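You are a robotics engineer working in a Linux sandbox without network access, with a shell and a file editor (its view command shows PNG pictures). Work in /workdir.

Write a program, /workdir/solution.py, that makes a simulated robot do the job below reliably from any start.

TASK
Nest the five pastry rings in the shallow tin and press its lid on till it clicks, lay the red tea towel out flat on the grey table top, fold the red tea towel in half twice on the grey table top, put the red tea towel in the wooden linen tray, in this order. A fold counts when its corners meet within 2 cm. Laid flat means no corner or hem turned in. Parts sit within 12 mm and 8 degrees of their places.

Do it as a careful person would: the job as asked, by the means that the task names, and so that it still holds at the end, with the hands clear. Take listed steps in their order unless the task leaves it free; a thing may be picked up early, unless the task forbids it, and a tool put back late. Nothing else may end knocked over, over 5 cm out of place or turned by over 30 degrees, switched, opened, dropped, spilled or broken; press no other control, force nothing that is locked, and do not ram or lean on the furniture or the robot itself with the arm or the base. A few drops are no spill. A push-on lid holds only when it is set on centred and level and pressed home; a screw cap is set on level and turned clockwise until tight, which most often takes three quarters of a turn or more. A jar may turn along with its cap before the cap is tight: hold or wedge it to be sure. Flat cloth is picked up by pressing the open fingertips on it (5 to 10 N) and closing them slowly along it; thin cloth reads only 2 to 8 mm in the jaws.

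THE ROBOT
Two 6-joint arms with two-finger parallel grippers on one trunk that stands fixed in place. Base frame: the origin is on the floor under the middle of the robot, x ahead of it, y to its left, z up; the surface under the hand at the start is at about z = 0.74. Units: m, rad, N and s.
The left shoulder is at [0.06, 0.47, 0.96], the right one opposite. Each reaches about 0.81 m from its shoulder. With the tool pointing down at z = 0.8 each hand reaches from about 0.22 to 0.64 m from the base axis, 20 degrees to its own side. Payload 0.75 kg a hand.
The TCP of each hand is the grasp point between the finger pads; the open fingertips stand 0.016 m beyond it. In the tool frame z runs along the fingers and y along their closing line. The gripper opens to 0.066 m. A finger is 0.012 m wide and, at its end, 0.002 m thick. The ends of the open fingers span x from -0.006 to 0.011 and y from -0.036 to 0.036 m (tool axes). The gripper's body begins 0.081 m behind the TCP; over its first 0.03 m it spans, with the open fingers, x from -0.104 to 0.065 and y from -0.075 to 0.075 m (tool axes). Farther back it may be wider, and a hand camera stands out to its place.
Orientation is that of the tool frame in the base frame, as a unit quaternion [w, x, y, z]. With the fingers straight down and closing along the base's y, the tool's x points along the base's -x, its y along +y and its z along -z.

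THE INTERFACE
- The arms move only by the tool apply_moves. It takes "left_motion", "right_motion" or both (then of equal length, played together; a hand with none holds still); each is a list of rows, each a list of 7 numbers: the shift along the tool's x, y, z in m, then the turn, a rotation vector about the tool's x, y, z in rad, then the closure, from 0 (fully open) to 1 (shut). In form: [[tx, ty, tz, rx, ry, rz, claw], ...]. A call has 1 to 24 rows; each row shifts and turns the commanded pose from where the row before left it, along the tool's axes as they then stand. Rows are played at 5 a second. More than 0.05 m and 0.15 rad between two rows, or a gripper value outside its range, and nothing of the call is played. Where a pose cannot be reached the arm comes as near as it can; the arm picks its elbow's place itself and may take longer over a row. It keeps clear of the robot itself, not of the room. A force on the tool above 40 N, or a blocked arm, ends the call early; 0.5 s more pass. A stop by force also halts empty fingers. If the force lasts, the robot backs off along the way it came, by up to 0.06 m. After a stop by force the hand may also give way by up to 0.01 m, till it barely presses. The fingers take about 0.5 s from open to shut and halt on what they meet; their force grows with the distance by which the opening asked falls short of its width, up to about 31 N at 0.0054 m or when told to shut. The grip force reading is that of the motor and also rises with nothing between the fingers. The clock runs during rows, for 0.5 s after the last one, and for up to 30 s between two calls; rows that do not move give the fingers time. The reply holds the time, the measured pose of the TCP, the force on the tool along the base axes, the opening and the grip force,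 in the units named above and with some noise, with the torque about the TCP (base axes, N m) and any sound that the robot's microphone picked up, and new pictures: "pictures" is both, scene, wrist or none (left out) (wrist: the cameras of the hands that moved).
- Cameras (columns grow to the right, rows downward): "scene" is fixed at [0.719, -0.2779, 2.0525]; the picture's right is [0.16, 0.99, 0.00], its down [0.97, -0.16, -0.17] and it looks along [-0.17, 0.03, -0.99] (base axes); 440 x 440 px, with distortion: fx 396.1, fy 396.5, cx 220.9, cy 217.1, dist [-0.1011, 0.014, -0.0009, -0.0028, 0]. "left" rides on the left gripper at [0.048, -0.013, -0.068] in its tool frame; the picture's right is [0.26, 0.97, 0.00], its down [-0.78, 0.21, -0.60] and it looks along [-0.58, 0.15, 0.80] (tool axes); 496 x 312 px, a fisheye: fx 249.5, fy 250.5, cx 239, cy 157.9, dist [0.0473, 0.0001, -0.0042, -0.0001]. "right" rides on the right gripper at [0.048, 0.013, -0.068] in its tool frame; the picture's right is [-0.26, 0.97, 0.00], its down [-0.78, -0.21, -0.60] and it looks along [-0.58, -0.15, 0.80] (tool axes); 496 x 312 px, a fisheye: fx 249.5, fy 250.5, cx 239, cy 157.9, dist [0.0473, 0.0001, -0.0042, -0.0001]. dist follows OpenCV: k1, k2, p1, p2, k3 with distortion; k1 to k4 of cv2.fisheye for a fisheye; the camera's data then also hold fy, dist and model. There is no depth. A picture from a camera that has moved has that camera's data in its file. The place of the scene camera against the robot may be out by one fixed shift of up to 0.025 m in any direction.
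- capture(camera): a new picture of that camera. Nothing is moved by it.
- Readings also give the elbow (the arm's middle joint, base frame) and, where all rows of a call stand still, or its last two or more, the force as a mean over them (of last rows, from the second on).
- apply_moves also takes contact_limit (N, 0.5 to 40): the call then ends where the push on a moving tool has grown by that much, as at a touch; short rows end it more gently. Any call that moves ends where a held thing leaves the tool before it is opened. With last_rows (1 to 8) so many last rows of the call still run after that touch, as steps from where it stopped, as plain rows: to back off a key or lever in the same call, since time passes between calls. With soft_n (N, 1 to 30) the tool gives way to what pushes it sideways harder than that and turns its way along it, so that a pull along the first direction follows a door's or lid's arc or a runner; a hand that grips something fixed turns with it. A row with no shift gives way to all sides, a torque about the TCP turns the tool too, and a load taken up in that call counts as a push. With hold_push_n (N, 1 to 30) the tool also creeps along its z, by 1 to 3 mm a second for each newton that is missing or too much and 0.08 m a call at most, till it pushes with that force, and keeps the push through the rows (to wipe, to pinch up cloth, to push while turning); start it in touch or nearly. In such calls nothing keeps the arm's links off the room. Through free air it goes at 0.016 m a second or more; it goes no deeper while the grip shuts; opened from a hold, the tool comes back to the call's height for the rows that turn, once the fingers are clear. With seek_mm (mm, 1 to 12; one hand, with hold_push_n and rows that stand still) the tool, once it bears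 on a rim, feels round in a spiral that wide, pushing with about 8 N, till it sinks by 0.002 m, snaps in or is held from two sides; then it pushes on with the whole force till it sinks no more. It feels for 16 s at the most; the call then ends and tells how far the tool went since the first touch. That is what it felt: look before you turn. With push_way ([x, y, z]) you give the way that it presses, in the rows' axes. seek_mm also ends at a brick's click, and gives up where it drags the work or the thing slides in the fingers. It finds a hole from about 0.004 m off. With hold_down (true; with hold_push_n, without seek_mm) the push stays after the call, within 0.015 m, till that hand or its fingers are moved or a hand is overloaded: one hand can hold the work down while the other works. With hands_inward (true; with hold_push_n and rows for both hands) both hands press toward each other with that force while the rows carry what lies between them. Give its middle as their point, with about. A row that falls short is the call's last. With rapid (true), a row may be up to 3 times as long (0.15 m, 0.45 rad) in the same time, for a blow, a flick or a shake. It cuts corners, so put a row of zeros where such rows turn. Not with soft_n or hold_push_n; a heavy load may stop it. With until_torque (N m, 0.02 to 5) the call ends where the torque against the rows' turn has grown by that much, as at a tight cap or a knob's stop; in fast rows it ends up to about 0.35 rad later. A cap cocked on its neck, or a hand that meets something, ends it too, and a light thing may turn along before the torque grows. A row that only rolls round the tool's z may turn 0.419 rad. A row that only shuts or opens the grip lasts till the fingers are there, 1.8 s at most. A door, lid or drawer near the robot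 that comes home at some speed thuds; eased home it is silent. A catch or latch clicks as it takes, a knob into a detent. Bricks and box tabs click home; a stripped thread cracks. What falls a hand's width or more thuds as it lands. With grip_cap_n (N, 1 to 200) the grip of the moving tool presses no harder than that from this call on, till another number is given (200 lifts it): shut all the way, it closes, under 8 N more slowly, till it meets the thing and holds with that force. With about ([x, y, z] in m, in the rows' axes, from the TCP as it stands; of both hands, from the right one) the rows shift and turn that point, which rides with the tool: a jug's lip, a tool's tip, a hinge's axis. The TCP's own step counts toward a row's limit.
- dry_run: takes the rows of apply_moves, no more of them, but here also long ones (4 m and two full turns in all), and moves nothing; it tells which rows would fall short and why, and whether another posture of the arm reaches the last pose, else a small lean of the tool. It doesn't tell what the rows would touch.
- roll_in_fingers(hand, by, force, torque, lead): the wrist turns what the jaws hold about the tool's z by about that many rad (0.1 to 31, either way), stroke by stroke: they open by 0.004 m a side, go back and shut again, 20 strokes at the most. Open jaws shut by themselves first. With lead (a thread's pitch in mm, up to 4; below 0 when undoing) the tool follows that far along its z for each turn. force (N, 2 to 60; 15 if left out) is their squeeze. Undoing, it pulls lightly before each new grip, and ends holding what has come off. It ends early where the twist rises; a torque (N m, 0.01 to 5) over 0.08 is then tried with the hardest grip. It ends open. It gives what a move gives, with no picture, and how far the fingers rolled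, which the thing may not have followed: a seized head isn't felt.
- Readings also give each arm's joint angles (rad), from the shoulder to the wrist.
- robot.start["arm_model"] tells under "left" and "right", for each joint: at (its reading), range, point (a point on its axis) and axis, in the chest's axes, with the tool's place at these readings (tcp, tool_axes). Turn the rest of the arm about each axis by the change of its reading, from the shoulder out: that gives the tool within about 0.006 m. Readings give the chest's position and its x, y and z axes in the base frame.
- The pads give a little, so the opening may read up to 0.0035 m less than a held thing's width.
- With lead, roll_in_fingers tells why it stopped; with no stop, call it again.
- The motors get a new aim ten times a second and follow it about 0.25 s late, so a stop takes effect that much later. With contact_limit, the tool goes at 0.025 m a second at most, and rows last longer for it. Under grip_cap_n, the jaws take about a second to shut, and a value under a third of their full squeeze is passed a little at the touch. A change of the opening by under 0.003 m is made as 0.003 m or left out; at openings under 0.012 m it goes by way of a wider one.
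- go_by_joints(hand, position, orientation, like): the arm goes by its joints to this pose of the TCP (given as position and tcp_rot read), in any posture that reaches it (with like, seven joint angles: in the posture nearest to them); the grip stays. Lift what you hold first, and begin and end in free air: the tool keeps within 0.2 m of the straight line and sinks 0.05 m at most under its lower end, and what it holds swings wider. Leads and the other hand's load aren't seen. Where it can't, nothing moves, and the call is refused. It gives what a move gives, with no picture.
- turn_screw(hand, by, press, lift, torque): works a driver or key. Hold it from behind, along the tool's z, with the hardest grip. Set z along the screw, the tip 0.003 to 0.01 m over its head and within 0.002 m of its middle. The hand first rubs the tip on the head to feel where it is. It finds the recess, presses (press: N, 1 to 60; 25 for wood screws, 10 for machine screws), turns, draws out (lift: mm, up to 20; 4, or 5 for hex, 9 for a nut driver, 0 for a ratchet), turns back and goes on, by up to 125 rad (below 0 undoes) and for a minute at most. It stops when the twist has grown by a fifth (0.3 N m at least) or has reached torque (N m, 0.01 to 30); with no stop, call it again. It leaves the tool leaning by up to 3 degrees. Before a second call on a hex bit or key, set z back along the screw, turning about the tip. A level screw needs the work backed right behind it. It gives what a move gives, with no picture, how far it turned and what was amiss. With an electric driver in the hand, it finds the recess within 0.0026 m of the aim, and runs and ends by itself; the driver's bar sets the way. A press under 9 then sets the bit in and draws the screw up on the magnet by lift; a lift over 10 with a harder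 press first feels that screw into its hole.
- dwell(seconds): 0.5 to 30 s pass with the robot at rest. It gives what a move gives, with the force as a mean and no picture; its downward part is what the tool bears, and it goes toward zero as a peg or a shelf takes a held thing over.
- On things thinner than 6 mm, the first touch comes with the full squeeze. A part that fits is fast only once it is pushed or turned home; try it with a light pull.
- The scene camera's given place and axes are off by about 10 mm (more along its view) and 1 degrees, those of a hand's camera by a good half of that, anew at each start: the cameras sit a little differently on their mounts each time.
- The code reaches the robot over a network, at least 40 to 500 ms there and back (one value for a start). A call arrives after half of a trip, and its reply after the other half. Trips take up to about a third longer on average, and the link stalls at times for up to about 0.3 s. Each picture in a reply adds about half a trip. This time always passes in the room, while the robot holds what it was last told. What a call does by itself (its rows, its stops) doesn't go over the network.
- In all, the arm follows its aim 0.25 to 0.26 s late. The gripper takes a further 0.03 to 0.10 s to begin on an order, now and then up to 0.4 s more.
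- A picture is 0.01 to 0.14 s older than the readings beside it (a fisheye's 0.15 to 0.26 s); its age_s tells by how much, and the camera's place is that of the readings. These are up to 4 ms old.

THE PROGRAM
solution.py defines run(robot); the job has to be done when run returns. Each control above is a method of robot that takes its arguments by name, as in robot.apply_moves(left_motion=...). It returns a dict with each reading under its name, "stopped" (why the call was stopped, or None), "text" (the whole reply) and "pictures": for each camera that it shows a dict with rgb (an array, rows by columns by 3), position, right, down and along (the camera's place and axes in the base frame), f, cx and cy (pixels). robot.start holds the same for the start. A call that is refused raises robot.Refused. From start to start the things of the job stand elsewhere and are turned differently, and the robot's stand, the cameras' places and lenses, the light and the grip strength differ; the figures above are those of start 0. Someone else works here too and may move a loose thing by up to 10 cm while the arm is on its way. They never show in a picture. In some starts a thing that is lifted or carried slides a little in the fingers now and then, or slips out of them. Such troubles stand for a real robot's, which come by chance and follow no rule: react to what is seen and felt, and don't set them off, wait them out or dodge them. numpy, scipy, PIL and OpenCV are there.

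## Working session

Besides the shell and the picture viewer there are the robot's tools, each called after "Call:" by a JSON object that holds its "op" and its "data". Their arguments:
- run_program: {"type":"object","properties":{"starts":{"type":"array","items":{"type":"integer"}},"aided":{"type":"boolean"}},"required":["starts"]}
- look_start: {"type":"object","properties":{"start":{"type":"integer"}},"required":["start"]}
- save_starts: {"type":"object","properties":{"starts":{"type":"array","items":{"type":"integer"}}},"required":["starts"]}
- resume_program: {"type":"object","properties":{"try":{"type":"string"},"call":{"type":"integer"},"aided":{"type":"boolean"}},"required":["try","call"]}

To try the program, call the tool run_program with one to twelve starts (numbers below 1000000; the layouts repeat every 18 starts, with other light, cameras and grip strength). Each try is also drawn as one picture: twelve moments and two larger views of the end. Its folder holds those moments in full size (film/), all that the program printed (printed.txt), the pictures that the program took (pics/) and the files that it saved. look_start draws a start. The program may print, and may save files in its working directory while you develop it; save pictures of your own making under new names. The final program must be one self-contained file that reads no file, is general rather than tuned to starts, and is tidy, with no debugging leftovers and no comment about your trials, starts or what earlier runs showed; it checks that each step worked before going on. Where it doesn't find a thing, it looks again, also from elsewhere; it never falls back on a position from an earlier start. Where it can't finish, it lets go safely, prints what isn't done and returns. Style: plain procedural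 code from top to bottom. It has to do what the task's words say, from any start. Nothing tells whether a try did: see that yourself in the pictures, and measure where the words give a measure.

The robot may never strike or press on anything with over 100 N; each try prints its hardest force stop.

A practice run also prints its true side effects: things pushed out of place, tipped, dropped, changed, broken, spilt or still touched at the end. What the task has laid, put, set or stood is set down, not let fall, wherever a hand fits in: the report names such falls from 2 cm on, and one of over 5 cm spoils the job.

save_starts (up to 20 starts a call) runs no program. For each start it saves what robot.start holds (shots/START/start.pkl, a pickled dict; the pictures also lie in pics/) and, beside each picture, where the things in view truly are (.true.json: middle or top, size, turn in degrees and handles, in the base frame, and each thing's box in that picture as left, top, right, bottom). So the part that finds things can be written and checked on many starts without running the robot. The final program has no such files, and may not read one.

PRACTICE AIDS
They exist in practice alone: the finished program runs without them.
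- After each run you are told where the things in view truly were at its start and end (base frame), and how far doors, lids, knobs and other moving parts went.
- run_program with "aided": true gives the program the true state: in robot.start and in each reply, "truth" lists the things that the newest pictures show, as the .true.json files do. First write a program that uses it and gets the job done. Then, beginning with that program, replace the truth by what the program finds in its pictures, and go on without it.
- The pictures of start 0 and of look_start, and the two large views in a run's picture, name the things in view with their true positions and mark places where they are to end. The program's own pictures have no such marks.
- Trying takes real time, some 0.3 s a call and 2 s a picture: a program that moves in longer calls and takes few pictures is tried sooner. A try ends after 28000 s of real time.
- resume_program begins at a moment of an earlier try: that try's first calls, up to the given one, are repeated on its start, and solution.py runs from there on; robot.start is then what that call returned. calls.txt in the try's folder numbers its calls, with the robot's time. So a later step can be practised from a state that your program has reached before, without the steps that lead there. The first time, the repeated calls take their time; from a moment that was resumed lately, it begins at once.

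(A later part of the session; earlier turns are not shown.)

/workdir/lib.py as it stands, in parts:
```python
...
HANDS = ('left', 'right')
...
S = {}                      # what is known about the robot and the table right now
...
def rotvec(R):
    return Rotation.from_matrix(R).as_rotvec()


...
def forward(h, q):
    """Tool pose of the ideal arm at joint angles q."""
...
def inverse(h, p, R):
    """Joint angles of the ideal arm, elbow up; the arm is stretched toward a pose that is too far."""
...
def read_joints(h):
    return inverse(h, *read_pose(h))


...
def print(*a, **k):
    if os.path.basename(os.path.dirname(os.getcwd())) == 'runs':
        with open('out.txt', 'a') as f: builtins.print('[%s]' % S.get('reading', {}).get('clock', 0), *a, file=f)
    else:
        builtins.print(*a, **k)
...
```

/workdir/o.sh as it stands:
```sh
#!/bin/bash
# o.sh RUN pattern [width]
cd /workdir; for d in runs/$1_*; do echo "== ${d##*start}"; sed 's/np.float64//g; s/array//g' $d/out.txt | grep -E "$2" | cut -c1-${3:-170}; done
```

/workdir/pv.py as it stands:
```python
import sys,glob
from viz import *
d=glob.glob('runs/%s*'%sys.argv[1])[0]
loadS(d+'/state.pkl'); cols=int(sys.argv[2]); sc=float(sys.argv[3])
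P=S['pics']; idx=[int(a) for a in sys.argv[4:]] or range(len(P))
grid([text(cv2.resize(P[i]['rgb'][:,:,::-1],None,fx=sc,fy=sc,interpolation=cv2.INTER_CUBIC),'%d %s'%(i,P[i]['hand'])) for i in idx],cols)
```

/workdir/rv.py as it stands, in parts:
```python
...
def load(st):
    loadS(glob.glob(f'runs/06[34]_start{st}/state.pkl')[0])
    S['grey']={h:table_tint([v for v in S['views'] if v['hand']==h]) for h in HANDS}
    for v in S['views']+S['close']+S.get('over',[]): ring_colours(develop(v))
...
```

```bash
cd /workdir && ./o.sh 076 . 200; python3 pv.py 076 4 0.8
```

```text
== 47
[89.7] rejoined at 89.6 89.7
[89.7] start A-D [1, -1, 2] B-C [-2, 22, 1] C [281, -299, 741] D [297, 52, 741] top 0.766 open 0.48 spread 351
[97.2] far [ 0.5176 -0.3165  0.753 ] 129.26612579939615 0.9691156044077202 left 87.39003332874934
[111.2] steps {'right': (-0.1)} off [([ 5.5,  2.8, -1.4])]
[118.2] pinched [('right', 0.0027, 33.1)]
[118.2] R pinched A-D [-6, 1, 1] B-C [-3, 19, 1] C [304, -324, 741] D [304, 27, 741] top 0.783 open 0.45 spread 352
[122.4] R over A-D [-9, -1, 1] B-C [-50, 17, 27] C [481, -187, 741] D [297, 18, 741] top 0.787 open 0.26 spread 281
[126.9] R laid A-D [-9, -1, 1] B-C [-51, 21, 27] C [479, -191, 741] D [297, 18, 741] top 0.789 open 0.26 spread 282
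[129.9] MARK R 129.9
[129.9] flap 1 A-D [-9, -1, 1] B-C [-51, 21, 27] C [479, -191, 741] D [297, 18, 741] top 0.789 open 0.26 spread 282
[132.3] flap 1 true [ 0.428 -0.17   0.768] seen [ 0.4763 -0.1853  0.768 ] 117.20847723108224 0.903685326443669
[145.2] steps {'right': (2.0)} off [([4.8, 4.2, 1.6])]
[152.1] pinched [('right', 0.0013, 32.1)]
[152.1] flap pinched A-D [-12, -2, 1] B-C [-60, 36, 25] C [470, -189, 741] D [298, 20, 741] top 0.795 open 0.27 spread 277
[155.6] flap over A-D [-12, -1, 1] B-C [-154, 166, 25] C [473, -190, 741] D [298, 20, 741] top 0.786 open 0.27 spread 280
[159.6] flap laid A-D [-12, -1, 2] B-C [-147, 204, 15] C [473, -190, 741] D [298, 20, 741] top 0.788 open 0.27 spread 280
[159.6]    from D [[-12, -1, 2], [28, -6, 15], [175, -210, 0], [0, 0, 0]]
[162.4] flap 2 A-D [-12, -1, 2] B-C [-147, 204, 15] C [473, -190, 741] D [298, 20, 741] top 0.788 open 0.27 spread 280
[165.2] flap 2 true [ 0.473 -0.19   0.743] seen [ 0.4798 -0.1905  0.743 ] 110.66030441915095 0.9624763822678978
[176.1] steps {'right': (0.6)} off [([ 3.6,  3.8, -1.6])]
[183.5] pinched [('right', 0.0, 25.5)]
[183.5] flap pinched A-D [-12, -2, 2] B-C [-149, 193, 14] C [475, -184, 741] D [298, 14, 741] top 0.787 open 0.26 spread 272
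[187.3] flap over A-D [-12, -2, 2] B-C [-149, 193, 14] C [475, -184, 741] D [298, 14, 741] top 0.787 open 0.26 spread 272
[191.8] flap laid A-D [-12, -2, 2] B-C [-148, 191, 16] C [475, -184, 741] D [298, 14, 741] top 0.789 open 0.26 spread 272
[191.8]    from D [[-12, -2, 2], [29, -7, 16], [177, -198, 0], [0, 0, 0]]
[194.6] saved state at call 188 clock 194.6
```

View /workdir/v/a.png

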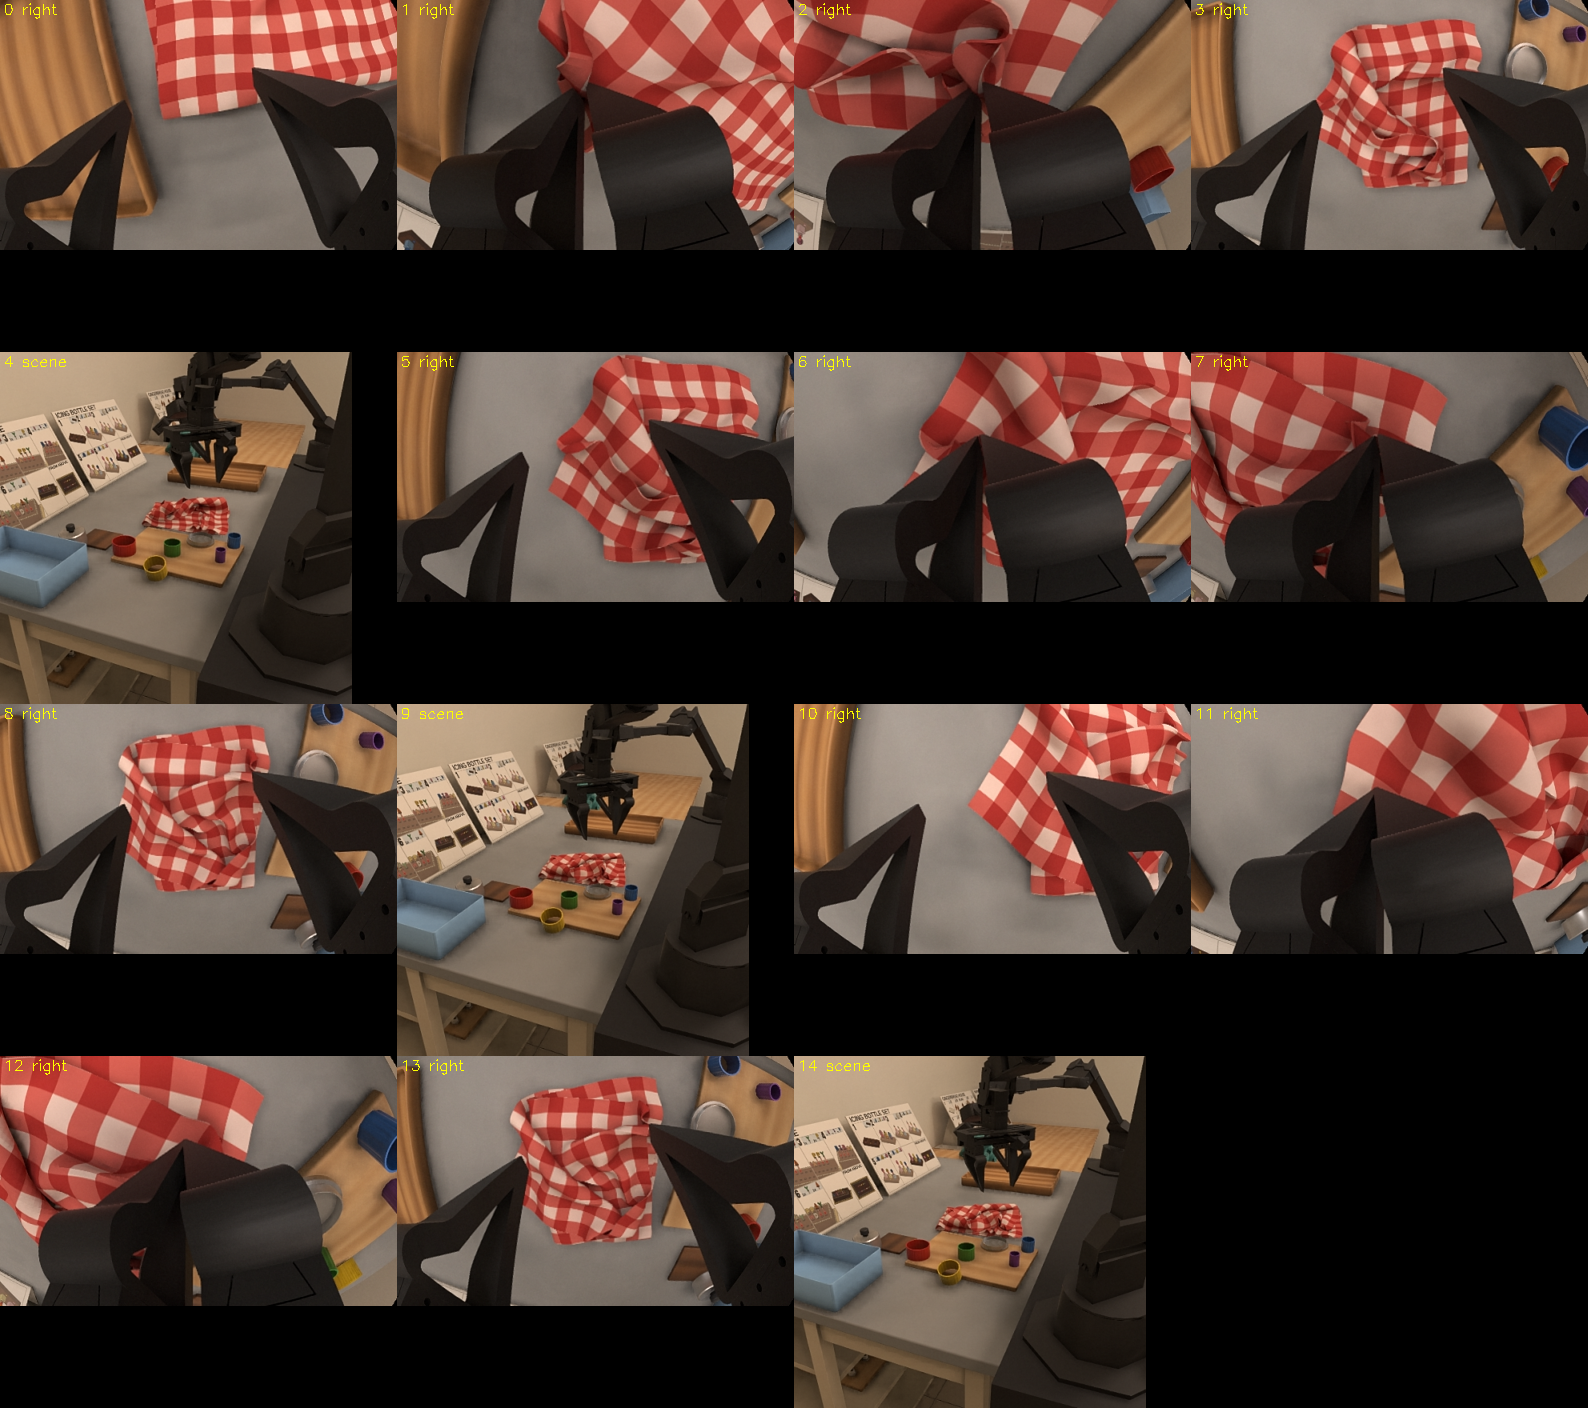

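```bash
cd /workdir && ls runs | awk -F_ '{print $1}' | uniq -c | tail -32 | tr '\n' ' '; echo; cat exp/e53.py; ./o.sh 071 'A-D|scraped|Error|Trouble' 130 | head -70
```

```text
      1 045       1 046       1 047       1 048       1 049       1 050       1 051       1 052       1 053       1 054       1 055       1 056       1 057       1 058       1 059       1 060       1 061       1 062      12 063       8 064       3 065       6 066       1 067      12 068       6 069       8 070       1 071      12 072       1 073       1 074      12 075       1 076 
import traceback
def pinch_corners(corners):
    S['facing'] = {'left': 45, 'right': -45}
    depth = {'left': (0.036, 0.042)[start_number() % 2], 'right': 0.029}
    for _ in range(6):
        found = see_corners({h: (corners[h], -45 * SIDE[h], 0) for h in HANDS if not has_cloth(h)})
        corners.update({h: tip for h, (tip, _, _) in found.items()})
        too_near = {h: tip + 0.05 * level(way) for h, (tip, way, _) in found.items() if tip[0] < 0.218}
        if too_near:
            slide({h: (start, start + [0.24 - corners[h][0], 0, 0]) for h, start in too_near.items()})
            continue
        pinch({h: pinching_pose(h, tip + depth[h] * level(way), way, 90 * SIDE[h]) for h, (tip, way, _) in found.items()},
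              {h: level(way) for h, (_, way, _) in found.items()})
        if all(has_cloth(h) for h in HANDS):
            return
    raise Trouble('a corner of the towel could not be pinched up')
def draw_out_corners(corners):
    for h in ('right', 'left'):
        tip, inward, _ = see_corners({h: (corners[h], -45 * SIDE[h], 0)})[h]
        corners[h] = np.array([0.235, S['lane'] + 0.155 * SIDE[h], CLOTH_TOP])
        slide({h: (tip + 0.022 * level(inward), corners[h] + 0.022 * level(inward))})
        if h == 'right':
            move(h, *overhead_pose(h, corners[h], 0.19, 0))
def clear_lane():
    left = min(*slab_corners(S['board'])[:, 1], S['things']['tin'][0][1] - 0.036, 0.11)
    S['lane'] = left - 0.035 - TOWEL[1] / 2
    S['tray home'] = tray = find_tray()
    overlap = slab_corners(tray)[:, 1].max() - (S['lane'] - TOWEL[1] / 2 - 0.02)
    if overlap > 0:
        draw_tray(tray, -overlap - 0.012)
    S['tray'] = (tray[0] - [0, max(overlap + 0.012, 0) * (overlap > 0), 0], *tray[1:])
def quick_fold():
    _, plan = None, chart(table_views([(0.36, S['lane'], 0)], 0.33), (0.16, S['lane'] - 0.3), (0.7, S['lane'] + 0.26), step=0.002)
    outline = towel_outline(plan)
    corners = {h: outermost(outline, 135 * SIDE[h]) for h in HANDS}
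    draw_out_corners(corners)
    return first_fold([corners['left'], corners['right']])
def neaten_truth(rounds=2):
    for _ in range(rounds):
        c = pairs('neaten')
        strokes = {}
        for h, top, bottom in (('left', 0, 3), ('right', 1, 2)):
            miss = at_height(c[bottom] - c[top], 0)
            if norm(miss) > 0.007:
                start = at_height(c[top], CLOTH_TOP + 0.002) + 0.024 * level(-45 * SIDE[h])
                strokes[h] = (start, start + miss + 0.003 * unit(miss))
        if not strokes: return c
        slide(strokes, force=4)
    return pairs('neat')
def hook(h, point):
    R = hand_axes(-90, 42)
    at = lambda dy, z: (at_height(point, TABLE + z) + [0, dy, 0] - R @ PAD, R)
    fly(h, at(0.02, 0.05), 0.81, claw=claw_for(0.032))
    settle(h, *at(0.015, 0.02), within=0.002, tries=2)
    S['pics'].append(look(h))
    travel({h: [at(0.008, 0.011), at(-0.018, 0.011)]}, speed=0.06)
    S['pics'].append(look(h))
    jaws({h: 0.0}, rows=3)
    squeeze([h])
    print('hooked', gap(h), S['reading'][h + '_grip_force'], tips(h) - point)
    travel({h: [(tool(h)[0] + 0.02 * UP, R)]}, speed=0.08)
def second_fold(below, face):
    width = 0.05
    rest_hand('left')
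    tip, way, score = see_corners({'right': (below['left'], -45, 0)})['right']
    near = pinching_pose('right', at_height(tip, CLOTH_TOP) + (width / 2 - 0.005) * level(way), way, 90)
    fly('right', (near[0] + [-0.01, -0.1, 0.06], near[1]), 0.81)
    far, inward, score2 = see_corners({'left': (below['left'] + [0.23, 0, 0.01], -135, -60)})['left']
    print('corners 2', tip, way, score, far, inward, score2)
    S['facing'] = {'left': 0, 'right': 135}
    back = heading(tip - far)
    if face:
        hook('left', far)
        scrape({'right': near}, {'right': level(way)}, width)
    else:
        grip = at_height(far, CLOTH_TOP) + (width / 2 - 0.005) * level(back) + 0.02 * level(back + 90)
        scrape({'left': pinching_pose('left', grip, back, 90), 'right': near}, {'left': level(back), 'right': level(way)}, width)
    pairs('scraped')
    insets = {'left': [-(tips('left') - far) @ level(back - 90), (tips('left') - far) @ level(back)], 'right': [-(tips('right') - tip) @ level(back - 90), -(tips('right') - tip) @ level(back)]}
    half = norm((tips('left') - tips('right'))[:2]) / 2 + (0.007 if face else 0.002)
    middle, x, y = (tips('left') + tips('right')) / 2, 0.27, S['lane'] + 0.05
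    print('half', half, 'insets', insets)
    carry([(middle[0], middle[1] - 0.04, TABLE + 0.15, -90), (middle[0] - 0.01, middle[1] - 0.08, TABLE + 0.39, -85),
           (0.33, y, TABLE + 0.39, 0), (x, y, TABLE + 0.37, 0), (x, y, TABLE + 0.34, 0)], half, rest=14)
    pairs('hang')
    stroke = [(0.02, 0.33), (0.05, 0.315), (0.08, 0.29), (0.12, 0.255), (0.16, 0.215), (0.2, 0.175), (0.24, 0.135),
              (0.26, 0.116), (0.27, 0.11)]
    sweep([(x + ahead, y, TABLE + z, 0) for ahead, z in stroke], half)
    pairs('half laid')
    reply = carry([(x + 0.19, y, TABLE + 0.13, 0), (x + 0.11, y, TABLE + 0.09, 0)], half, speed=0.15, rest=2, pictures='wrist')
    views = {h: look(h, reply) for h in HANDS}; S['pics'] += views.values()
    guess = {'left': y + half + insets['left'][1], 'right': y - half - insets['right'][1]}
    below = {h: corner_in(views[h], np.array([x + 0.035, guess[h], CLOTH_TOP]), -45 * SIDE[h], CLOTH_TOP + (0.012 if h == 'left' else 0.002)) for h in HANDS}
    c = pairs('near'); print('below', below)
    corner = (c[1] + c[2]) / 2
    goals = {'right': at_height(corner, TABLE + 0.03) + [insets['right'][0], insets['right'][1], 0]}
    goals['left'] = at_height(goals['right'], TABLE + 0.04) + [insets['left'][0] - insets['right'][0] + np.clip(below['left'][0][0] - corner[0], -0.03, 0.03), 2 * half, 0]
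    goals = {h: reaching(h, goals[h], S['facing'][h]) for h in HANDS}
    if face:
        R = hand_axes(0, 35); goals['left'] = (goals['left'][0] + goals['left'][1] @ PAD - R @ PAD, R)
    travel({h: [(p + [0.008, 0, 0.025], R), (p, R)] for h, (p, R) in goals.items()}, speed=0.08, rest=1)
    pairs('over')
    jaws({'left': 0.03 if face else 0.05, 'right': 0.05}, rows=3)
    travel({h: [(tool(h)[0] + (np.array([-0.03, 0, 0.01]) if face and h == 'left' else 0.04 * UP), tool(h)[1]), (tool(h)[0] + [-0.03 * (face and h == 'left'), 0, 0.09], tool(h)[1])] for h in HANDS}, speed=0.12)
    return corner, y
def stack(tag):
    c = pairs(tag)
    if c is not None: print('   stack A,B,C,D', ((c - c[1:3].mean(0))[:, :2] * 1000).round().astype(int).tolist())
    return c
def put_away(corner, variant):
    views = table_views([(corner[0] + 0.07, corner[1] + 0.1, 0)], 0.28); S['pics'] += views; S['charted'] = views
    plan = chart(views, corner - [0.08, 0.08, 0], corner + [0.27, 0.33, 0], z=TABLE + 0.012, step=0.002)
    outline = towel_outline(plan)
    box = [find_corner(plan, outermost(outline, way + 180), way, 0.03)[0] for way in (45, 135, -135, -45)]
    print('box', np.array(box)[:, :2].round(3).tolist())
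    tray = find_tray(); S['tray'] = tray
    middle, yaw = at_height(tray[0], TABLE), (tray[1] + 45) % 90 - 45
    h, width = 'right', 0.056
    if variant == 0:
        inward = heading(box[0] + box[3] - box[1] - box[2]); edge = (box[1] + box[2]) / 2
        band = outline[np.abs((outline - edge) @ level(inward + 90)) < 0.01]
        edge = edge + ((band - edge) @ level(inward)).min() * level(inward)
        pose = pinching_pose(h, at_height(edge, CLOTH_TOP) + (width / 2 - 0.005) * level(inward), inward, 90)
        scrape({h: pose}, {h: level(inward)}, width); stack('gripped')
        p = tips(h); turn = yaw - 90
        at = lambda ahead, z: reaching(h, middle + ahead * level(yaw) + z * UP, turn)
        travel({h: [reaching(h, at_height(p, TABLE + 0.2) - [0.04, 0, 0], inward + 90), at(-0.16, 0.2)]}, speed=0.15, rest=4); stack('hang'); S['pics'].append(look(h))
        travel({h: [at(-0.15, 0.16), at(-0.06, 0.11), at(0.02, 0.06), at(0.045, 0.035)]}, speed=0.12)
    else:
        inward = heading(box[2] + box[3] - box[0] - box[1]); edge = box[0] + (0.5, 0.3)[variant - 1] * (box[1] - box[0])
        band = outline[np.abs((outline - edge) @ level(inward + 90)) < 0.01]
        edge = edge + ((band - edge) @ level(inward)).min() * level(inward)
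        pose = pinching_pose(h, at_height(edge, CLOTH_TOP) + (width / 2 - 0.005) * level(inward), inward, -90)
        scrape({h: pose}, {h: level(inward)}, width); stack('gripped')
        p = tips(h); off = (0.0, -0.032)[variant - 1]
        at = lambda ahead, z: reaching(h, middle + ahead * level(yaw - 90) + off * level(yaw) + z * UP, yaw)
        travel({h: [reaching(h, at_height(p, TABLE + 0.06) - [0, 0.01, 0], inward - 90), at(-0.19, 0.065), at(-0.05, 0.06)]}, speed=0.1); stack('on rim'); S['pics'].append(look(h))
        travel({h: [at(0.05, 0.05), at(0.08, 0.04), at(0.07, 0.03)]}, speed=0.1)
    stack('in tray')
    jaws({h: 0.056}, rows=3)
    travel({h: [(tool(h)[0] + 0.08 * UP, tool(h)[1])]}, speed=0.12)
    stack('let go'); S['pics'] += table_views([(*middle[:2], 0)], 0.26)
def run(robot):
    prepare(robot); S['limit'] = 330
    n = start_number()
    try:
        skip_rings()
        rest_hand('left')
        clear_lane()
        below = quick_fold()
        c = neaten_truth()
        below = {'left': at_height(c[3], CLOTH_TOP), 'right': at_height(c[2], CLOTH_TOP)}
        S['below'] = below; mark('fold1')
        corner, y = second_fold(below, (n // 2) % 2 == 1)
        stack('fold 2'); mark('fold2')
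        rest_hand('left')
        put_away(corner, n % 3)
        print('DONE')
    except Exception:
        print(traceback.format_exc()[-600:])
    save(); savelog()
== 41
```

```bash
cd /workdir && ./o.sh 072 'A-D|scraped|Error|Trouble' 130 | head -60; cat runs/075_*/out.txt | grep TRIAL | sed 's/np.float64//g' | cut -d' ' -f3- | sort -k1,1 -k4,4 -k3,3 | grep -E '0.064' | cut -c1-120
```

```text
== 36
[82.2] hang A-D [-8, -45, 451] B-C [-43, 6, 450] C [293, -362, 767] D [256, -18, 774] top 1.246 open 0.11 spread 557
[88.6] near A-D [42, -50, 95] B-C [48, 4, 90] C [293, -360, 741] D [297, -9, 741] top 0.854 open 0.48 spread 361
[91.9] over A-D [18, -32, 22] B-C [18, 22, 16] C [293, -360, 741] D [297, -9, 741] top 0.782 open 0.48 spread 351
[96.0] neaten A-D [9, -5, 2] B-C [5, 8, 2] C [293, -360, 741] D [297, -9, 741] top 0.77 open 0.49 spread 351
[107.0] neaten A-D [9, -8, 0] B-C [-7, 4, 3] C [293, -363, 741] D [295, -9, 743] top 0.767 open 0.5 spread 354
[117.9] neat A-D [6, -7, 2] B-C [-8, 4, 3] C [300, -365, 741] D [288, -11, 743] top 0.767 open 0.49 spread 354
    raise Trouble('a place is out of reach')
<run_path>.Trouble: a place is out of reach
== 37
[191.4] hang A-D [-13, -66, 435] B-C [-34, -17, 455] C [286, -252, 762] D [271, 81, 775] top 1.24 open 0.09 spread 564
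[197.5] near A-D [43, -63, 73] B-C [58, -11, 90] C [283, -258, 741] D [305, 91, 744] top 0.854 open 0.46 spread 372
[200.7] over A-D [27, -32, 0] B-C [17, 22, 14] C [283, -258, 741] D [304, 91, 744] top 0.785 open 0.45 spread 350
[205.5] neaten A-D [25, -27, 0] B-C [18, 11, 3] C [283, -259, 741] D [304, 91, 744] top 0.785 open 0.46 spread 351
[216.4] neaten A-D [-13, -5, -9] B-C [7, 12, 2] C [270, -255, 741] D [297, 91, 750] top 0.785 open 0.49 spread 347
[226.8] neat A-D [-47, -1, 0] B-C [4, 10, 2] C [264, -253, 741] D [304, 91, 743] top 0.782 open 0.49 spread 346
[260.6] scraped [('left', 0.003, 33.1), ('right', 0.0018, 20.8)]
[260.6] scraped A-D [-7, -26, 18] B-C [4, 10, 2] C [264, -253, 741] D [305, 83, 747] top 0.777 open 0.48 spread 339
[272.3] hang A-D [13, -226, 331] B-C [5, 1, 9] C [266, -254, 741] D [251, 40, 741] top 1.086 open 0.24 spread 401
[274.8] half laid A-D [283, -220, 101] B-C [-25, 13, 0] C [267, -254, 741] D [249, 36, 741] top 0.856 open 0.28 spread 372
[277.8] near A-D [125, -219, 83] B-C [-25, 11, 3] C [267, -254, 741] D [249, 36, 741] top 0.839 open 0.24 spread 291
[281.3] over A-D [38, -238, 24] B-C [-29, 14, 0] C [267, -254, 741] D [249, 36, 741] top 0.813 open 0.24 spread 291
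[285.1] fold 2 A-D [34, -235, 26] B-C [-30, 15, 0] C [267, -254, 741] D [250, 36, 741] top 0.81 open 0.24 spread 290
[329.0] scraped [('right', 0.0042, 33.2)]
[329.0] gripped A-D [31, -222, 30] B-C [-17, 11, 0] C [268, -248, 741] D [250, 37, 741] top 0.818 open 0.24 spread 286
    if S['reading']['clock'] > S.get('limit', 1e9): raise RuntimeError('time limit')
RuntimeError: time limit
== 38
[82.6] hang A-D [-3, -53, 445] B-C [-32, 0, 455] C [279, -322, 761] D [252, 19, 775] top 1.238 open 0.1 spread 557
[88.9] near A-D [59, -53, 90] B-C [57, 7, 90] C [279, -329, 741] D [284, 23, 742] top 0.862 open 0.48 spread 360
[92.3] over A-D [25, -35, 11] B-C [20, 25, 15] C [279, -329, 741] D [284, 23, 742] top 0.783 open 0.48 spread 352
[96.5] neaten A-D [-9, -5, -1] B-C [-2, 24, 1] C [279, -329, 741] D [284, 23, 742] top 0.769 open 0.49 spread 352
[107.6] neaten A-D [-25, -5, -1] B-C [-7, 3, 3] C [279, -331, 741] D [289, 23, 744] top 0.764 open 0.5 spread 354
[117.9] neat A-D [-24, -2, -1] B-C [-9, 4, 3] C [286, -332, 741] D [303, 20, 744] top 0.764 open 0.49 spread 352
[162.1] scraped [('right', 0.0022, 21.4)]
[162.1] scraped A-D [-8, -7, 17] B-C [-9, 5, 3] C [283, -327, 741] D [321, 7, 773] top 0.79 open 0.49 spread 338
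    raise Trouble('the towel slipped out of the fingers')
<run_path>.Trouble: the towel slipped out of the fingers
== 39
[98.2] hang A-D [-24, -38, 457] B-C [-49, 11, 461] C [296, -329, 755] D [255, 7, 758] top 1.251 open 0.1 spread 562
[105.4] near A-D [43, -44, 83] B-C [66, 19, 89] C [275, -337, 741] D [285, 15, 742] top 0.866 open 0.49 spread 352
[109.5] over A-D [7, -39, 7] B-C [20, 25, 14] C [275, -337, 741] D [284, 16, 742] top 0.791 open 0.49 spread 353
[114.5] neaten A-D [-13, -38, 0] B-C [-3, 11, 2] C [275, -337, 741] D [283, 16, 743] top 0.761 open 0.51 spread 353
[127.5] neaten A-D [-15, -14, -3] B-C [-19, 12, 1] C [273, -329, 741] D [290, 24, 744] top 0.759 open 0.52 spread 353
[140.6] neat A-D [-11, -25, -1] B-C [-22, 11, 1] C [294, -337, 741] D [292, 15, 742] top 0.759 open 0.5 spread 352
[191.6] scraped [('right', 0.0029, 17.8)]
[191.6] scraped A-D [-16, -24, -6] B-C [-22, 14, 1] C [283, -329, 741] D [320, -2, 777] top 0.789 open 0.49 spread 331
    raise Trouble('the towel slipped out of the fingers')
<run_path>.Trouble: the towel slipped out of the fingers
== 40
[87.7] hang A-D [-15, -48, 448] B-C [-40, 9, 458] C [286, -288, 758] D [250, 55, 774] top 1.242 open 0.11 spread 554
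[94.0] near A-D [50, -39, 97] B-C [53, 24, 92] C [285, -303, 741] D [284, 48, 742] top 0.86 open 0.48 spread 351
[97.3] over A-D [12, -29, 20] B-C [19, 34, 19] C [285, -303, 741] D [284, 49, 742] top 0.784 open 0.49 spread 352
[102.1] neaten A-D [-31, -7, -1] B-C [-12, 10, 0] C [285, -303, 741] D [283, 49, 742] top 0.76 open 0.53 spread 352
[114.9] neaten A-D [-39, -3, 1] B-C [-22, 6, 1] C [294, -307, 741] D [305, 46, 742] top 0.759 open 0.52 spread 353
[126.7] neat A-D [-34, 1, 0] B-C [-27, 8, 1] C [311, -308, 741] D [312, 40, 741] top 0.759 open 0.52 spread 351
[165.9] scraped [('left', 0.0031, 32.8), ('right', 0.0023, 19.7)]
[165.9] scraped A-D [-8, -31, 25] B-C [-29, 9, 2] C [309, -305, 741] D [319, 45, 741] top 0.79 open 0.49 spread 350
[177.9] hang A-D [38, -154, 210] B-C [-29, -192, 33] C [326, -32, 741] D [226, -30, 870] top 1.096 open 0.13 spread 377
[180.6] half laid A-D [154, -213, 84] B-C [-27, -178, 16] C [370, -29, 741] D [379, 28, 770] top 0.877 open 0.36 spread 276
left 13 0.064 diag F 13.0 first (0.0037, 32.9) gap 0.0035 top 1 bottom 1 shift -9 was 6.0
left 13 0.064 diag F 14.8 first (0.0035, 33.6) gap 0.0035 top 1 bottom 1 shift -1 was -21.0
left 18 0.064 diag F 16.9 first (0.003, 31.8) gap 0.003 top 1 bottom 1 shift -32 was -32.0
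left 18 0.064 diag F 18.8 first (0.004, 33.0) gap 0.004 top 1 bottom 1 shift -3 was 11.0
left 8 0.064 diag F 11.1 first (0.004, 33.4) gap 0.0037 top 1 bottom 1 shift -4 was -1.0
left 8 0.064 diag F 12.3 first (0.0063, 16.2) gap 0.0039 top 1 bottom 1 shift 15 was 42.0
left 8 0.064 diag F 8.3 first (0.0041, 10.3) gap 0.0031 top 0 bottom 0 shift -7 was 47.0
left 13 0.064 x F 11.9 first (0.0072, 14.0) gap 0.0033 top 1 bottom 1 shift 20 was 27.0
left 13 0.064 x F 15.3 first (0.0112, 29.1) gap 0.0051 top 1 bottom 1 shift 45 was 41.0
left 13 0.064 x F 16.5 first (0.0043, 32.5) gap 0.0043 top 1 bottom 1 shift 24 was -4.0
left 18 0.064 x F 18.6 first (0.0023, 33.0) gap 0.0023 top 1 bottom 0 shift -53 was 7.0
left 18 0.064 x F 18.9 first (0.0037, 33.2) gap 0.0037 top 1 bottom 1 shift 21 was -11.0
left 18 0.064 x F 19.0 first (0.0077, 27.1) gap 0.0061 top 0 bottom 1 shift 14 was 28.0
left 8 0.064 x F 11.7 first (0.0052, 6.6) gap 0.0035 top 0 bottom 1 shift 36 was -2.0
left 8 0.064 x F 6.5 first (0.0065, 10.2) gap 0.0034 top 1 bottom 1 shift 6 was 9.0
left 8 0.064 x F 9.8 first (0.0027, 32.6) gap 0.0027 top 1 bottom 1 shift 8 was 11.0
left 13 0.064 y F 14.1 first (0.0044, 33.1) gap 0.0044 top 1 bottom 1 shift -6 was -4.0
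left 13 0.064 y F 15.4 first (0.0083, 16.6) gap 0.0075 top 1 bottom 1 shift 20 was 3.0
left 18 0.064 y F 1.1 first (0.0, 25.9) gap 0.0 top 0 bottom 0 shift -17 was -52.0
left 18 0.064 y F 17.7 first (0.0069, 13.2) gap 0.0042 top 1 bottom 1 shift 14 was 4.0
left 18 0.064 y F 17.9 first (0.0031, 33.2) gap 0.0031 top 1 bottom 1 shift 1 was -18.0
left 8 0.064 y F 8.8 first (0.0035, 33.0) gap 0.0035 top 1 bottom 1 shift 3 was 17.0
right 13 0.064 diag F 14.1 first (0.0043, 32.9) gap 0.0039 top 1 bottom 1 shift -23 was -16.0
right 13 0.064 diag F 15.5 first (0.0037, 7.1) gap 0.0021 top 0 bottom 0 shift 4 was 6.0
right 18 0.064 diag F 20.4 first (0.0029, 32.1) gap 0.0027 top 1 bottom 1 shift -31 was -30.0
right 18 0.064 diag F 20.4 first (0.0061, 11.5) gap 0.0023 top 1 bottom 0 shift -80 was -25.0
right 8 0.064 diag F 10.2 first (0.0045, 9.4) gap 0.0036 top 1 bottom 0 shift -69 was -12.0
right 8 0.064 diag F 12.7 first (0.008, 5.5) gap 0.0032 top 1 bottom 1 shift -15 was -14.0
right 8 0.064 diag F 9.5 first (0.0031, 16.0) gap 0.0024 top 1 bottom 0 shift -58 was 16.0
right 13 0.064 x F 10.9 first (0.0039, 7.5) gap 0.0027 top 1 bottom 0 shift -86 was -60.0
right 13 0.064 x F 12.7 first (0.0035, 33.3) gap 0.0032 top 1 bottom 1 shift -26 was 10.0
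right 13 0.064 x F 9.7 first (0.0037, 9.8) gap 0.002 top 1 bottom 0 shift -66 was -18.0
right 18 0.064 x F 15.4 first (0.0058, 24.4) gap 0.0037 top 1 bottom 0 shift -24 was -15.0
right 18 0.064 x F 19.5 first (0.0035, 33.2) gap 0.0035 top 1 bottom 0 shift -5 was -42.0
right 18 0.064 x F 22.3 first (0.0044, 32.7) gap 0.0043 top 1 bottom 1 shift -7 was -10.0
right 8 0.064 x F 10.9 first (0.0035, 6.5) gap 0.0029 top 1 bottom 0 shift -50 was -47.0
right 8 0.064 x F 7.4 first (0.0065, 14.1) gap 0.0063 top 1 bottom 0 shift -35 was -45.0
right 8 0.064 x F 7.9 first (0.004, 10.6) gap 0.0035 top 0 bottom 0 shift -13 was -35.0
right 13 0.064 y F 13.0 first (0.0065, 9.0) gap 0.0047 top 1 bottom 0 shift -80 was -6.0
right 13 0.064 y F 13.7 first (0.0044, 8.1) gap 0.0019 top 1 bottom 0 shift -63 was -18.0
right 18 0.064 y F -0.7 first (0.0036, 10.8) gap 0.003 top 1 bottom 1 shift -4 was -26.0
right 18 0.064 y F 17.0 first (0.0037, 33.0) gap 0.0037 top 1 bottom 1 shift -19 was -9.0
right 18 0.064 y F 18.4 first (0.0123, 31.6) gap 0.0045 top 1 bottom 1 shift -24 was -0.0
right 8 0.064 y F 12.3 first (0.0037, 7.2) gap 0.0029 top 1 bottom 1 shift -12 was 22.0
```

```bash
cd /workdir
cat runs/075_*/out.txt | grep steps | sed 's/np.float64//g; s/array//g' | cut -d' ' -f2- | cut -c1-110 | shuf -n 24 --random-source=lib.py; cat exp/e36.py; for r in 057 058 059 060 061 062; do echo $r; cat runs/${r}_*/out.txt | sed 's/np.float64//g' | grep -E 'A-D|towel' | cut -c1-150 | tail -7; done
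```

```text
steps {'left': (-0.7), 'right': (-1.3)} off [([ 4.1, -6.7, -1.7]), ([ 7.8,  6.2, -0.2])]
steps {'left': (-1.6), 'right': (-0.4)} off [([ 3.3, -0.2,  2.6]), ([3.1, 2.4, 1.9])]
steps {'left': (0.1), 'right': (0.2)} off [([ 2.9, -5.7, -2. ]), ([3.6, 4.6, 0.3])]
steps {'left': (0.3), 'right': (-0.1)} off [([ 6.3, -7.6, -0.5]), ([ 7.4,  7.3, -1.1])]
steps {'left': (-0.7), 'right': (0.2)} off [([ 3.6, -5.5, -0.8]), ([ 2.4,  2.6, -0.8])]
steps {'left': (0.1), 'right': (0.6)} off [([ 3.9, -7.4, -1.1]), ([ 1.7,  2.3, -1.8])]
steps {'left': (-1.2), 'right': (-1.6)} off [([ 4.3, -7.4, -1.6]), ([ 2.6,  2.8, -0.5])]
steps {'left': (0.2), 'right': (-1.3)} off [([ 4.2, -5.3, -1.1]), ([4.6, 4.8, 0.7])]
steps {'left': (0.2), 'right': (0.5)} off [([  7.1, -15.3,   2.7]), ([10.9,  5.6,  2.5])]
steps {'left': (0.0), 'right': (0.2)} off [([ 4.5, -4.5, -1.2]), ([2.6, 2.8, 0.9])]
steps {'left': (-1.4), 'right': (-0.5)} off [([0. , 1.4, 3.3]), ([6.8, 6.9, 2.4])]
steps {'left': (0.0), 'right': (-0.4)} off [([ 2.9, -7.7, -2.6]), ([ 3.9,  2.9, -0.9])]
steps {'left': (-0.3), 'right': (1.3)} off [([ 4.8, -6.5,  0.2]), ([4.5, 5.5, 1.1])]
steps {'left': (-0.2), 'right': (-0.1)} off [([ 3.7, -7.8, -2.5]), ([ 6.4,  6.5, -0.9])]
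steps {'left': (-0.8), 'right': (-1.1)} off [([ 3.6, -8.1,  0.8]), ([2.9, 0.8, 1.8])]
steps {'left': (2.2), 'right': (-1.1)} off [([11.4,  1.7, -2.4]), ([ 9.7, -5.8, -2.5])]
steps {'left': (0.6), 'right': (-0.9)} off [([ 5.7, -8.3, -0.2]), ([6.1, 2.9, 0.9])]
steps {'left': (-0.5), 'right': (0.5)} off [([ 4.9, -8.6, -0.6]), ([ 3.9,  4.7, -0.5])]
steps {'left': (-0.2), 'right': (0.0)} off [([ 2.3, -4.4, -3. ]), ([ 2.7,  4.2, -0.6])]
steps {'left': (-0.3), 'right': (-0.7)} off [([ 5.8, -9.2, -2.7]), ([ 5.3,  4.3, -0.5])]
steps {'left': (-1.4), 'right': (-0.0)} off [([ 3. , -6.7, -3.3]), ([ 1.5,  1.8, -2.4])]
steps {'left': (0.4), 'right': (0.0)} off [([ 4.5, -9.7,  1.5]), ([ 5.8,  3.4, -1.6])]
steps {'left': (-0.5), 'right': (-0.4)} off [([ 3.2, -4.7, -0.2]), ([4.5, 5. , 0.3])]
steps {'left': (-0.1), 'right': (0.1)} off [([ 3. , -5.8, -2.5]), ([ 2.9,  2.5, -1.3])]
def flip_axes(h, p, yaw, roll):
    if h == 'left': return reaching_axes(h, p, yaw)
    return hand_axes(yaw, 0, roll)
def run(robot):
    rejoin(robot, '047_start7'); fresh(); n = variant()
    z = S['table'] = 0.742
    t = truth()['red tea towel']; c = np.array(t['own_corners'])
    travel({'left': [(np.array([0.48, 0.1, 0.9]), hand_axes(-45))], 'right': [(np.array([0.28, -0.05, 0.9]), hand_axes(-45))]})
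    grips = {}; width = (0.056, 0.048, 0.056, 0.048)[n]
    for h, guess, inward, side in (('left', np.array([0.52, 0.05, z]), -135, 90), ('right', at_height(c[0], z), -45, 90)):
        corner, a, b, score = look_at_corner(h, guess, inward, side, z + (0.008 if h == 'left' else 0.003))
        d = (a + b) / 2
        inset = 0.003 if h == 'left' else -0.003
        p = at_height(corner, z + 0.003) + (inset + width / 2) * level(d)
        grips[h] = (p, corner_axes(h, p, d, side), level(d))
    gather(grips, width, follow=1.25, force=10, favour=-0.0001); look('left'); look('right')
    c = pairs('pinched'); print(c[0] - tips('right'), c[3] - tips('right'))
    if min(gap(h) for h in HANDS) < 0.001: save(); savelog(); return
    X = {h: tips(h)[0] for h in HANDS}; print(X)
    def go(marks, **kw):
        ways = {h: [] for h in HANDS}
        for y, u, yl, yr, roll in marks:
            for h in HANDS:
                p = np.array([X[h], y, z + u]); ways[h].append((p, flip_axes(h, p, yl if h == 'left' else yr, roll)))
        print('slack', [round(min(slack(h, p - R @ PAD, R) for p, R in ways[h]), 2) for h in HANDS])
        go_tips(ways, **kw)
    go([(0.03, 0.1, -30, 20, 0), (0.04, 0.14, -15, 0, 0), (0.065, 0.14, -15, 0, 0)], speed=0.12)
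    c = pairs('dragged'); print(c.tolist()); save('dragged')
    e = c[1:3, 1].mean() + 0.003
    roll = (40, 40, 0, 0)[n]; yaw = (0, 0, -45, -45)[n]
    go([(e + 0.2, 0.14, 0, 0, 0), (e + 0.14, 0.13, 0, yaw / 3, roll / 3), (e + 0.09, 0.1, 10, yaw * 2 / 3, roll * 2 / 3)], speed=0.12, rest=1)
    c = pairs('near'); look('left'); look('right')
    X['right'] = c[1:3, 0].mean() + 0.006 + 0.032; 
    pr = np.array([X['right'], e + 0.033, z + 0.028]); pl = np.array([X['left'], e + 0.04, z + 0.05])
    go_tips({'left': [(pl + [0, 0.02, 0.02], reaching_axes('left', pl + [0, 0.02, 0.02], 20)), (pl, reaching_axes('left', pl, 20))], 'right': [(pr + [0, 0.015, 0.03], hand_axes(yaw, 0, roll)), (pr, hand_axes(yaw, 0, roll))]}, speed=0.08, rest=1)
    print('left', tips('left') - pl, degrees_between(tool('left')[1][:, 2], -UP), 'right z', tool('right')[1][:, 2])
    c = pairs('over'); print(c.tolist()); look('left'); look('right')
    jaws({h: 0.05 for h in HANDS}, rows=3)
    c = pairs('open'); look('left'); look('right')
    travel({h: [(tool(h)[0] + 0.03 * UP - 0.05 * tool(h)[1][:, 2], tool(h)[1])] for h in HANDS}, speed=0.12)
    c = pairs('fold 2'); print(c.tolist(), spread(c)); look('left'); look('right'); snap()
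    save(); savelog()
057
[343.2] pinched A-D [-16. -14.   3.] B-C [2. 4. 2.] C [ 0.272 -0.288  0.741] D [0.307 0.024 0.794] top 0.812 open 0.48 mid [0.398, -0.124] gaps [0.002
[355.6] hang A-D [ 14. -14.   4.] B-C [-10. -38.  36.] C [ 0.283 -0.203  0.763] D [ 0.262 -0.222  1.112] top 1.126 open 0.1 mid [0.28, -0.113] gaps [0
[360.1] half laid A-D [ 15. -15.   4.] B-C [ 58. -37.  12.] C [ 0.304 -0.197  0.742] D [ 0.534 -0.223  0.868] top 0.882 open 0.34 mid [0.484, -0.114] 
[363.6] near A-D [ 15. -15.   5.] B-C [ 62. -32.   9.] C [ 0.312 -0.202  0.742] D [ 0.404 -0.193  0.842] top 0.856 open 0.28 mid [0.432, -0.096] gaps 
[368.3] over A-D [ 15. -14.   4.] B-C [ 62. -32.   9.] C [ 0.312 -0.202  0.742] D [ 0.366 -0.192  0.778] top 0.792 open 0.28 mid [0.424, -0.096] gaps 
[374.5] fold 2 A-D [  4. -17.   1.] B-C [ 61. -33.   6.] C [ 0.312 -0.202  0.742] D [ 0.34  -0.198  0.746] top 0.772 open 0.29 mid [0.424, -0.096] gap
058
[345.5] pinched A-D [-13. -13.  16.] B-C [2. 5. 2.] C [ 0.275 -0.291  0.741] D [0.309 0.029 0.797] top 0.813 open 0.48 mid [0.398, -0.124] gaps [0.002
[350.0] hang A-D [-16. -11.  15.] B-C [0. 4. 3.] C [ 0.352 -0.129  0.741] D [ 0.306 -0.06   1.058] top 1.073 open 0.12 mid [0.427, -0.083] gaps [0.002
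059
[344.2] pinched A-D [-14.  -8.  19.] B-C [2. 4. 2.] C [ 0.271 -0.286  0.741] D [0.321 0.021 0.791] top 0.813 open 0.45 mid [0.397, -0.123] gaps [0.002
[355.6] hang A-D [  8. -10.  19.] B-C [ -1. -11.  17.] C [ 0.278 -0.224  0.795] D [ 0.263 -0.21   1.106] top 1.127 open 0.11 mid [0.282, -0.117] gaps 
060
[343.0] pinched A-D [ -9.  -7. -12.] B-C [2. 4. 2.] C [ 0.271 -0.289  0.741] D [0.321 0.015 0.793] top 0.814 open 0.46 mid [0.397, -0.126] gaps [0.002
[347.0] hang A-D [ -8.  -8. -13.] B-C [1. 5. 2.] C [ 0.321 -0.177  0.741] D [ 0.31  -0.047  0.984] top 1.025 open 0.2 mid [0.416, -0.087] gaps [0.0025
061
[334.6] L at [0.45  0.02  0.892] A-D [ 4. -7.  0.] B-C [1. 4. 2.] C [ 0.304 -0.264  0.741] D [0.342 0.082 0.743] top 0.917 open 0.39 mid [0.408, -0.09
[343.6] L at [0.36  0.    0.982] A-D [-33.  38.  70.] B-C [-1.  4.  2.] C [ 0.302 -0.194  0.741] D [0.411 0.025 0.769] top 1.023 open 0.23 mid [0.365,
[348.9] L at [0.33  0.    1.022] A-D [17. -3. 71.] B-C [-2.  4.  2.] C [ 0.284 -0.157  0.741] D [0.34  0.055 0.796] top 1.05 open 0.18 mid [0.338, -0.
[354.1] L at [0.33  0.    1.072] A-D [80. 24. 68.] B-C [1. 4. 2.] C [ 0.272 -0.067  0.741] D [0.291 0.008 0.851] top 1.103 open 0.12 mid [0.343, -0.01
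[359.7] L at [0.33  0.    1.142] A-D [89. 49. 57.] B-C [-10.   1.   4.] C [ 0.328 -0.055  0.766] D [ 0.281 -0.008  0.921] top 1.164 open 0.11 mid [0.3
[365.6] L at [0.33  0.    1.242] A-D [ 48. 124.  39.] B-C [-1. -5.  3.] C [ 0.369 -0.058  0.871] D [ 0.301 -0.049  1.025] top 1.261 open 0.11 mid [0.3
[368.7] end A-D [ 45. 126.  38.] B-C [-1. -5.  3.] C [ 0.368 -0.052  0.871] D [ 0.301 -0.049  1.026] top 1.262 open 0.11 mid [0.347, -0.003] gaps [0.0
062
[343.0] pinched A-D [-22.  -3.   7.] B-C [3. 4. 2.] C [ 0.271 -0.289  0.741] D [0.317 0.019 0.793] top 0.807 open 0.46 mid [0.398, -0.127] gaps [0.003
[347.8] dragged A-D [-20.  13.   7.] B-C [2. 4. 2.] C [ 0.3   -0.187  0.741] D [0.317 0.055 0.886] top 0.902 open 0.37 mid [0.415, -0.039] gaps [0.003
[351.6] near A-D [-22.   8.  11.] B-C [2. 4. 2.] C [ 0.301 -0.178  0.741] D [ 0.316 -0.099  0.85 ] top 0.861 open 0.26 mid [0.418, -0.092] gaps [0.003
[356.2] over A-D [-23.   3.  12.] B-C [2. 2. 2.] C [ 0.3   -0.178  0.741] D [ 0.336 -0.157  0.777] top 0.806 open 0.24 mid [0.423, -0.116] gaps [0.003
[359.9] open A-D [-33. -39.  13.] B-C [3. 2. 2.] C [ 0.3   -0.178  0.741] D [ 0.353 -0.159  0.768] top 0.786 open 0.24 mid [0.423, -0.119] gaps [0.05,
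[364.0] fold 2 A-D [   9. -115.   15.] B-C [2. 2. 2.] C [ 0.3   -0.178  0.741] D [ 0.315 -0.097  0.754] top 0.784 open 0.24 mid [0.423, -0.119] gaps [
```

```bash
cd /workdir && cat > t81.py <<'E'
import glob,pickle
from lib import *
def jac(h,q):
    p,R=forward(h,q); J=np.zeros((6,6))
    for i in range(6):
        d=np.zeros(6); d[i]=1e-5; p2,R2=forward(h,q+d); J[:3,i]=(p2-p)/1e-5; J[3:,i]=rotvec(R2@R.T)/1e-5
    return J
for f in sorted(glob.glob('runs/075_*/log.pkl'))[:5]:
    L=pickle.load(open(f,'rb'))
    for h in HANDS:
        X=[];Y=[];Q=[]
        for l in L:
            if l['control']!='apply_moves' or l['r']['stopped']: continue
            S['reading']=l['r']; q=read_joints(h); qc=inverse(h,*l['cmd'][h])
            W=np.r_[l['r'][h+'_contact_force'],l['r'][h+'_ft_torque']]
            X.append(jac(h,q).T@W); Y.append(q-qc); Q.append(q)
        X=np.array(X);Y=np.array(Y); ok=np.abs(Y).max(1)<0.12
        out=[]
        for i in range(6):
            A=np.c_[X[ok,i],np.ones(ok.sum())]; c=np.linalg.lstsq(A,Y[ok,i],rcond=None)[0]; r=Y[ok,i]-A@c
            out.append('k%.0f o%.1f r%.1f/%.1f'%(1/c[0],1000*c[1],1000*r.std(),1000*Y[ok,i].std()))
        print(f[5:16],h,' | '.join(out))
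E
python3 t81.py
```

```text
075_start36 left k134 o0.7 r6.9/8.2 | k281 o7.2 r16.2/20.8 | k2182 o-7.7 r20.8/20.9 | k76 o1.1 r6.5/8.4 | k433 o2.5 r17.6/18.1 | k26 o-1.1 r4.4/5.7
075_start36 right k82 o-0.6 r3.7/7.9 | k249 o1.0 r9.1/12.9 | k243 o-3.2 r5.7/10.0 | k76 o0.9 r6.6/7.6 | k1054 o4.6 r7.0/7.0 | k23 o-0.1 r5.5/6.5
075_start37 left k97 o1.3 r3.2/7.0 | k249 o4.4 r7.3/17.1 | k387 o-9.6 r10.7/12.4 | k64 o1.5 r3.6/5.1 | k272 o5.0 r8.5/9.7 | k27 o1.8 r3.7/4.7
075_start37 right k98 o-0.4 r4.1/7.5 | k251 o-4.5 r5.8/12.6 | k277 o-2.0 r5.0/8.9 | k73 o5.0 r5.9/7.0 | k287 o3.2 r7.5/8.1 | k24 o-2.0 r5.5/6.3
075_start38 left k124 o0.9 r4.6/7.3 | k307 o3.9 r10.1/16.5 | k286 o-12.1 r12.5/15.7 | k77 o-1.6 r4.9/6.4 | k2511 o6.4 r9.3/9.4 | k30 o-2.0 r4.5/5.3
075_start38 right k84 o2.2 r4.1/8.8 | k243 o-3.1 r5.8/12.2 | k251 o-3.9 r4.7/8.5 | k73 o5.2 r5.7/6.9 | k228 o4.1 r7.8/8.7 | k29 o-3.0 r5.7/6.1
075_start39 left k110 o-0.5 r3.9/6.2 | k279 o3.1 r11.1/19.2 | k313 o-7.1 r11.3/14.5 | k76 o-2.5 r5.2/6.3 | k1508 o7.0 r8.4/8.4 | k31 o1.4 r3.2/3.9
075_start39 right k85 o0.3 r3.8/6.3 | k234 o-2.8 r5.0/13.3 | k267 o-5.9 r4.3/8.0 | k83 o-5.8 r7.7/8.1 | k421 o3.5 r7.1/7.3 | k29 o5.9 r6.6/7.0
075_start40 left k100 o1.9 r9.7/11.4 | k304 o14.2 r10.4/17.1 | k276 o13.6 r12.8/16.2 | k51 o-14.1 r14.3/14.9 | k470 o-3.3 r10.8/11.3 | k24 o5.7 r10.0/10.6
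075_start40 right k72 o-0.7 r8.3/12.9 | k283 o4.9 r8.6/12.5 | k285 o-0.6 r8.1/10.7 | k71 o3.4 r6.4/6.9 | k257 o3.6 r8.7/9.5 | k32 o-1.5 r6.7/7.2
```

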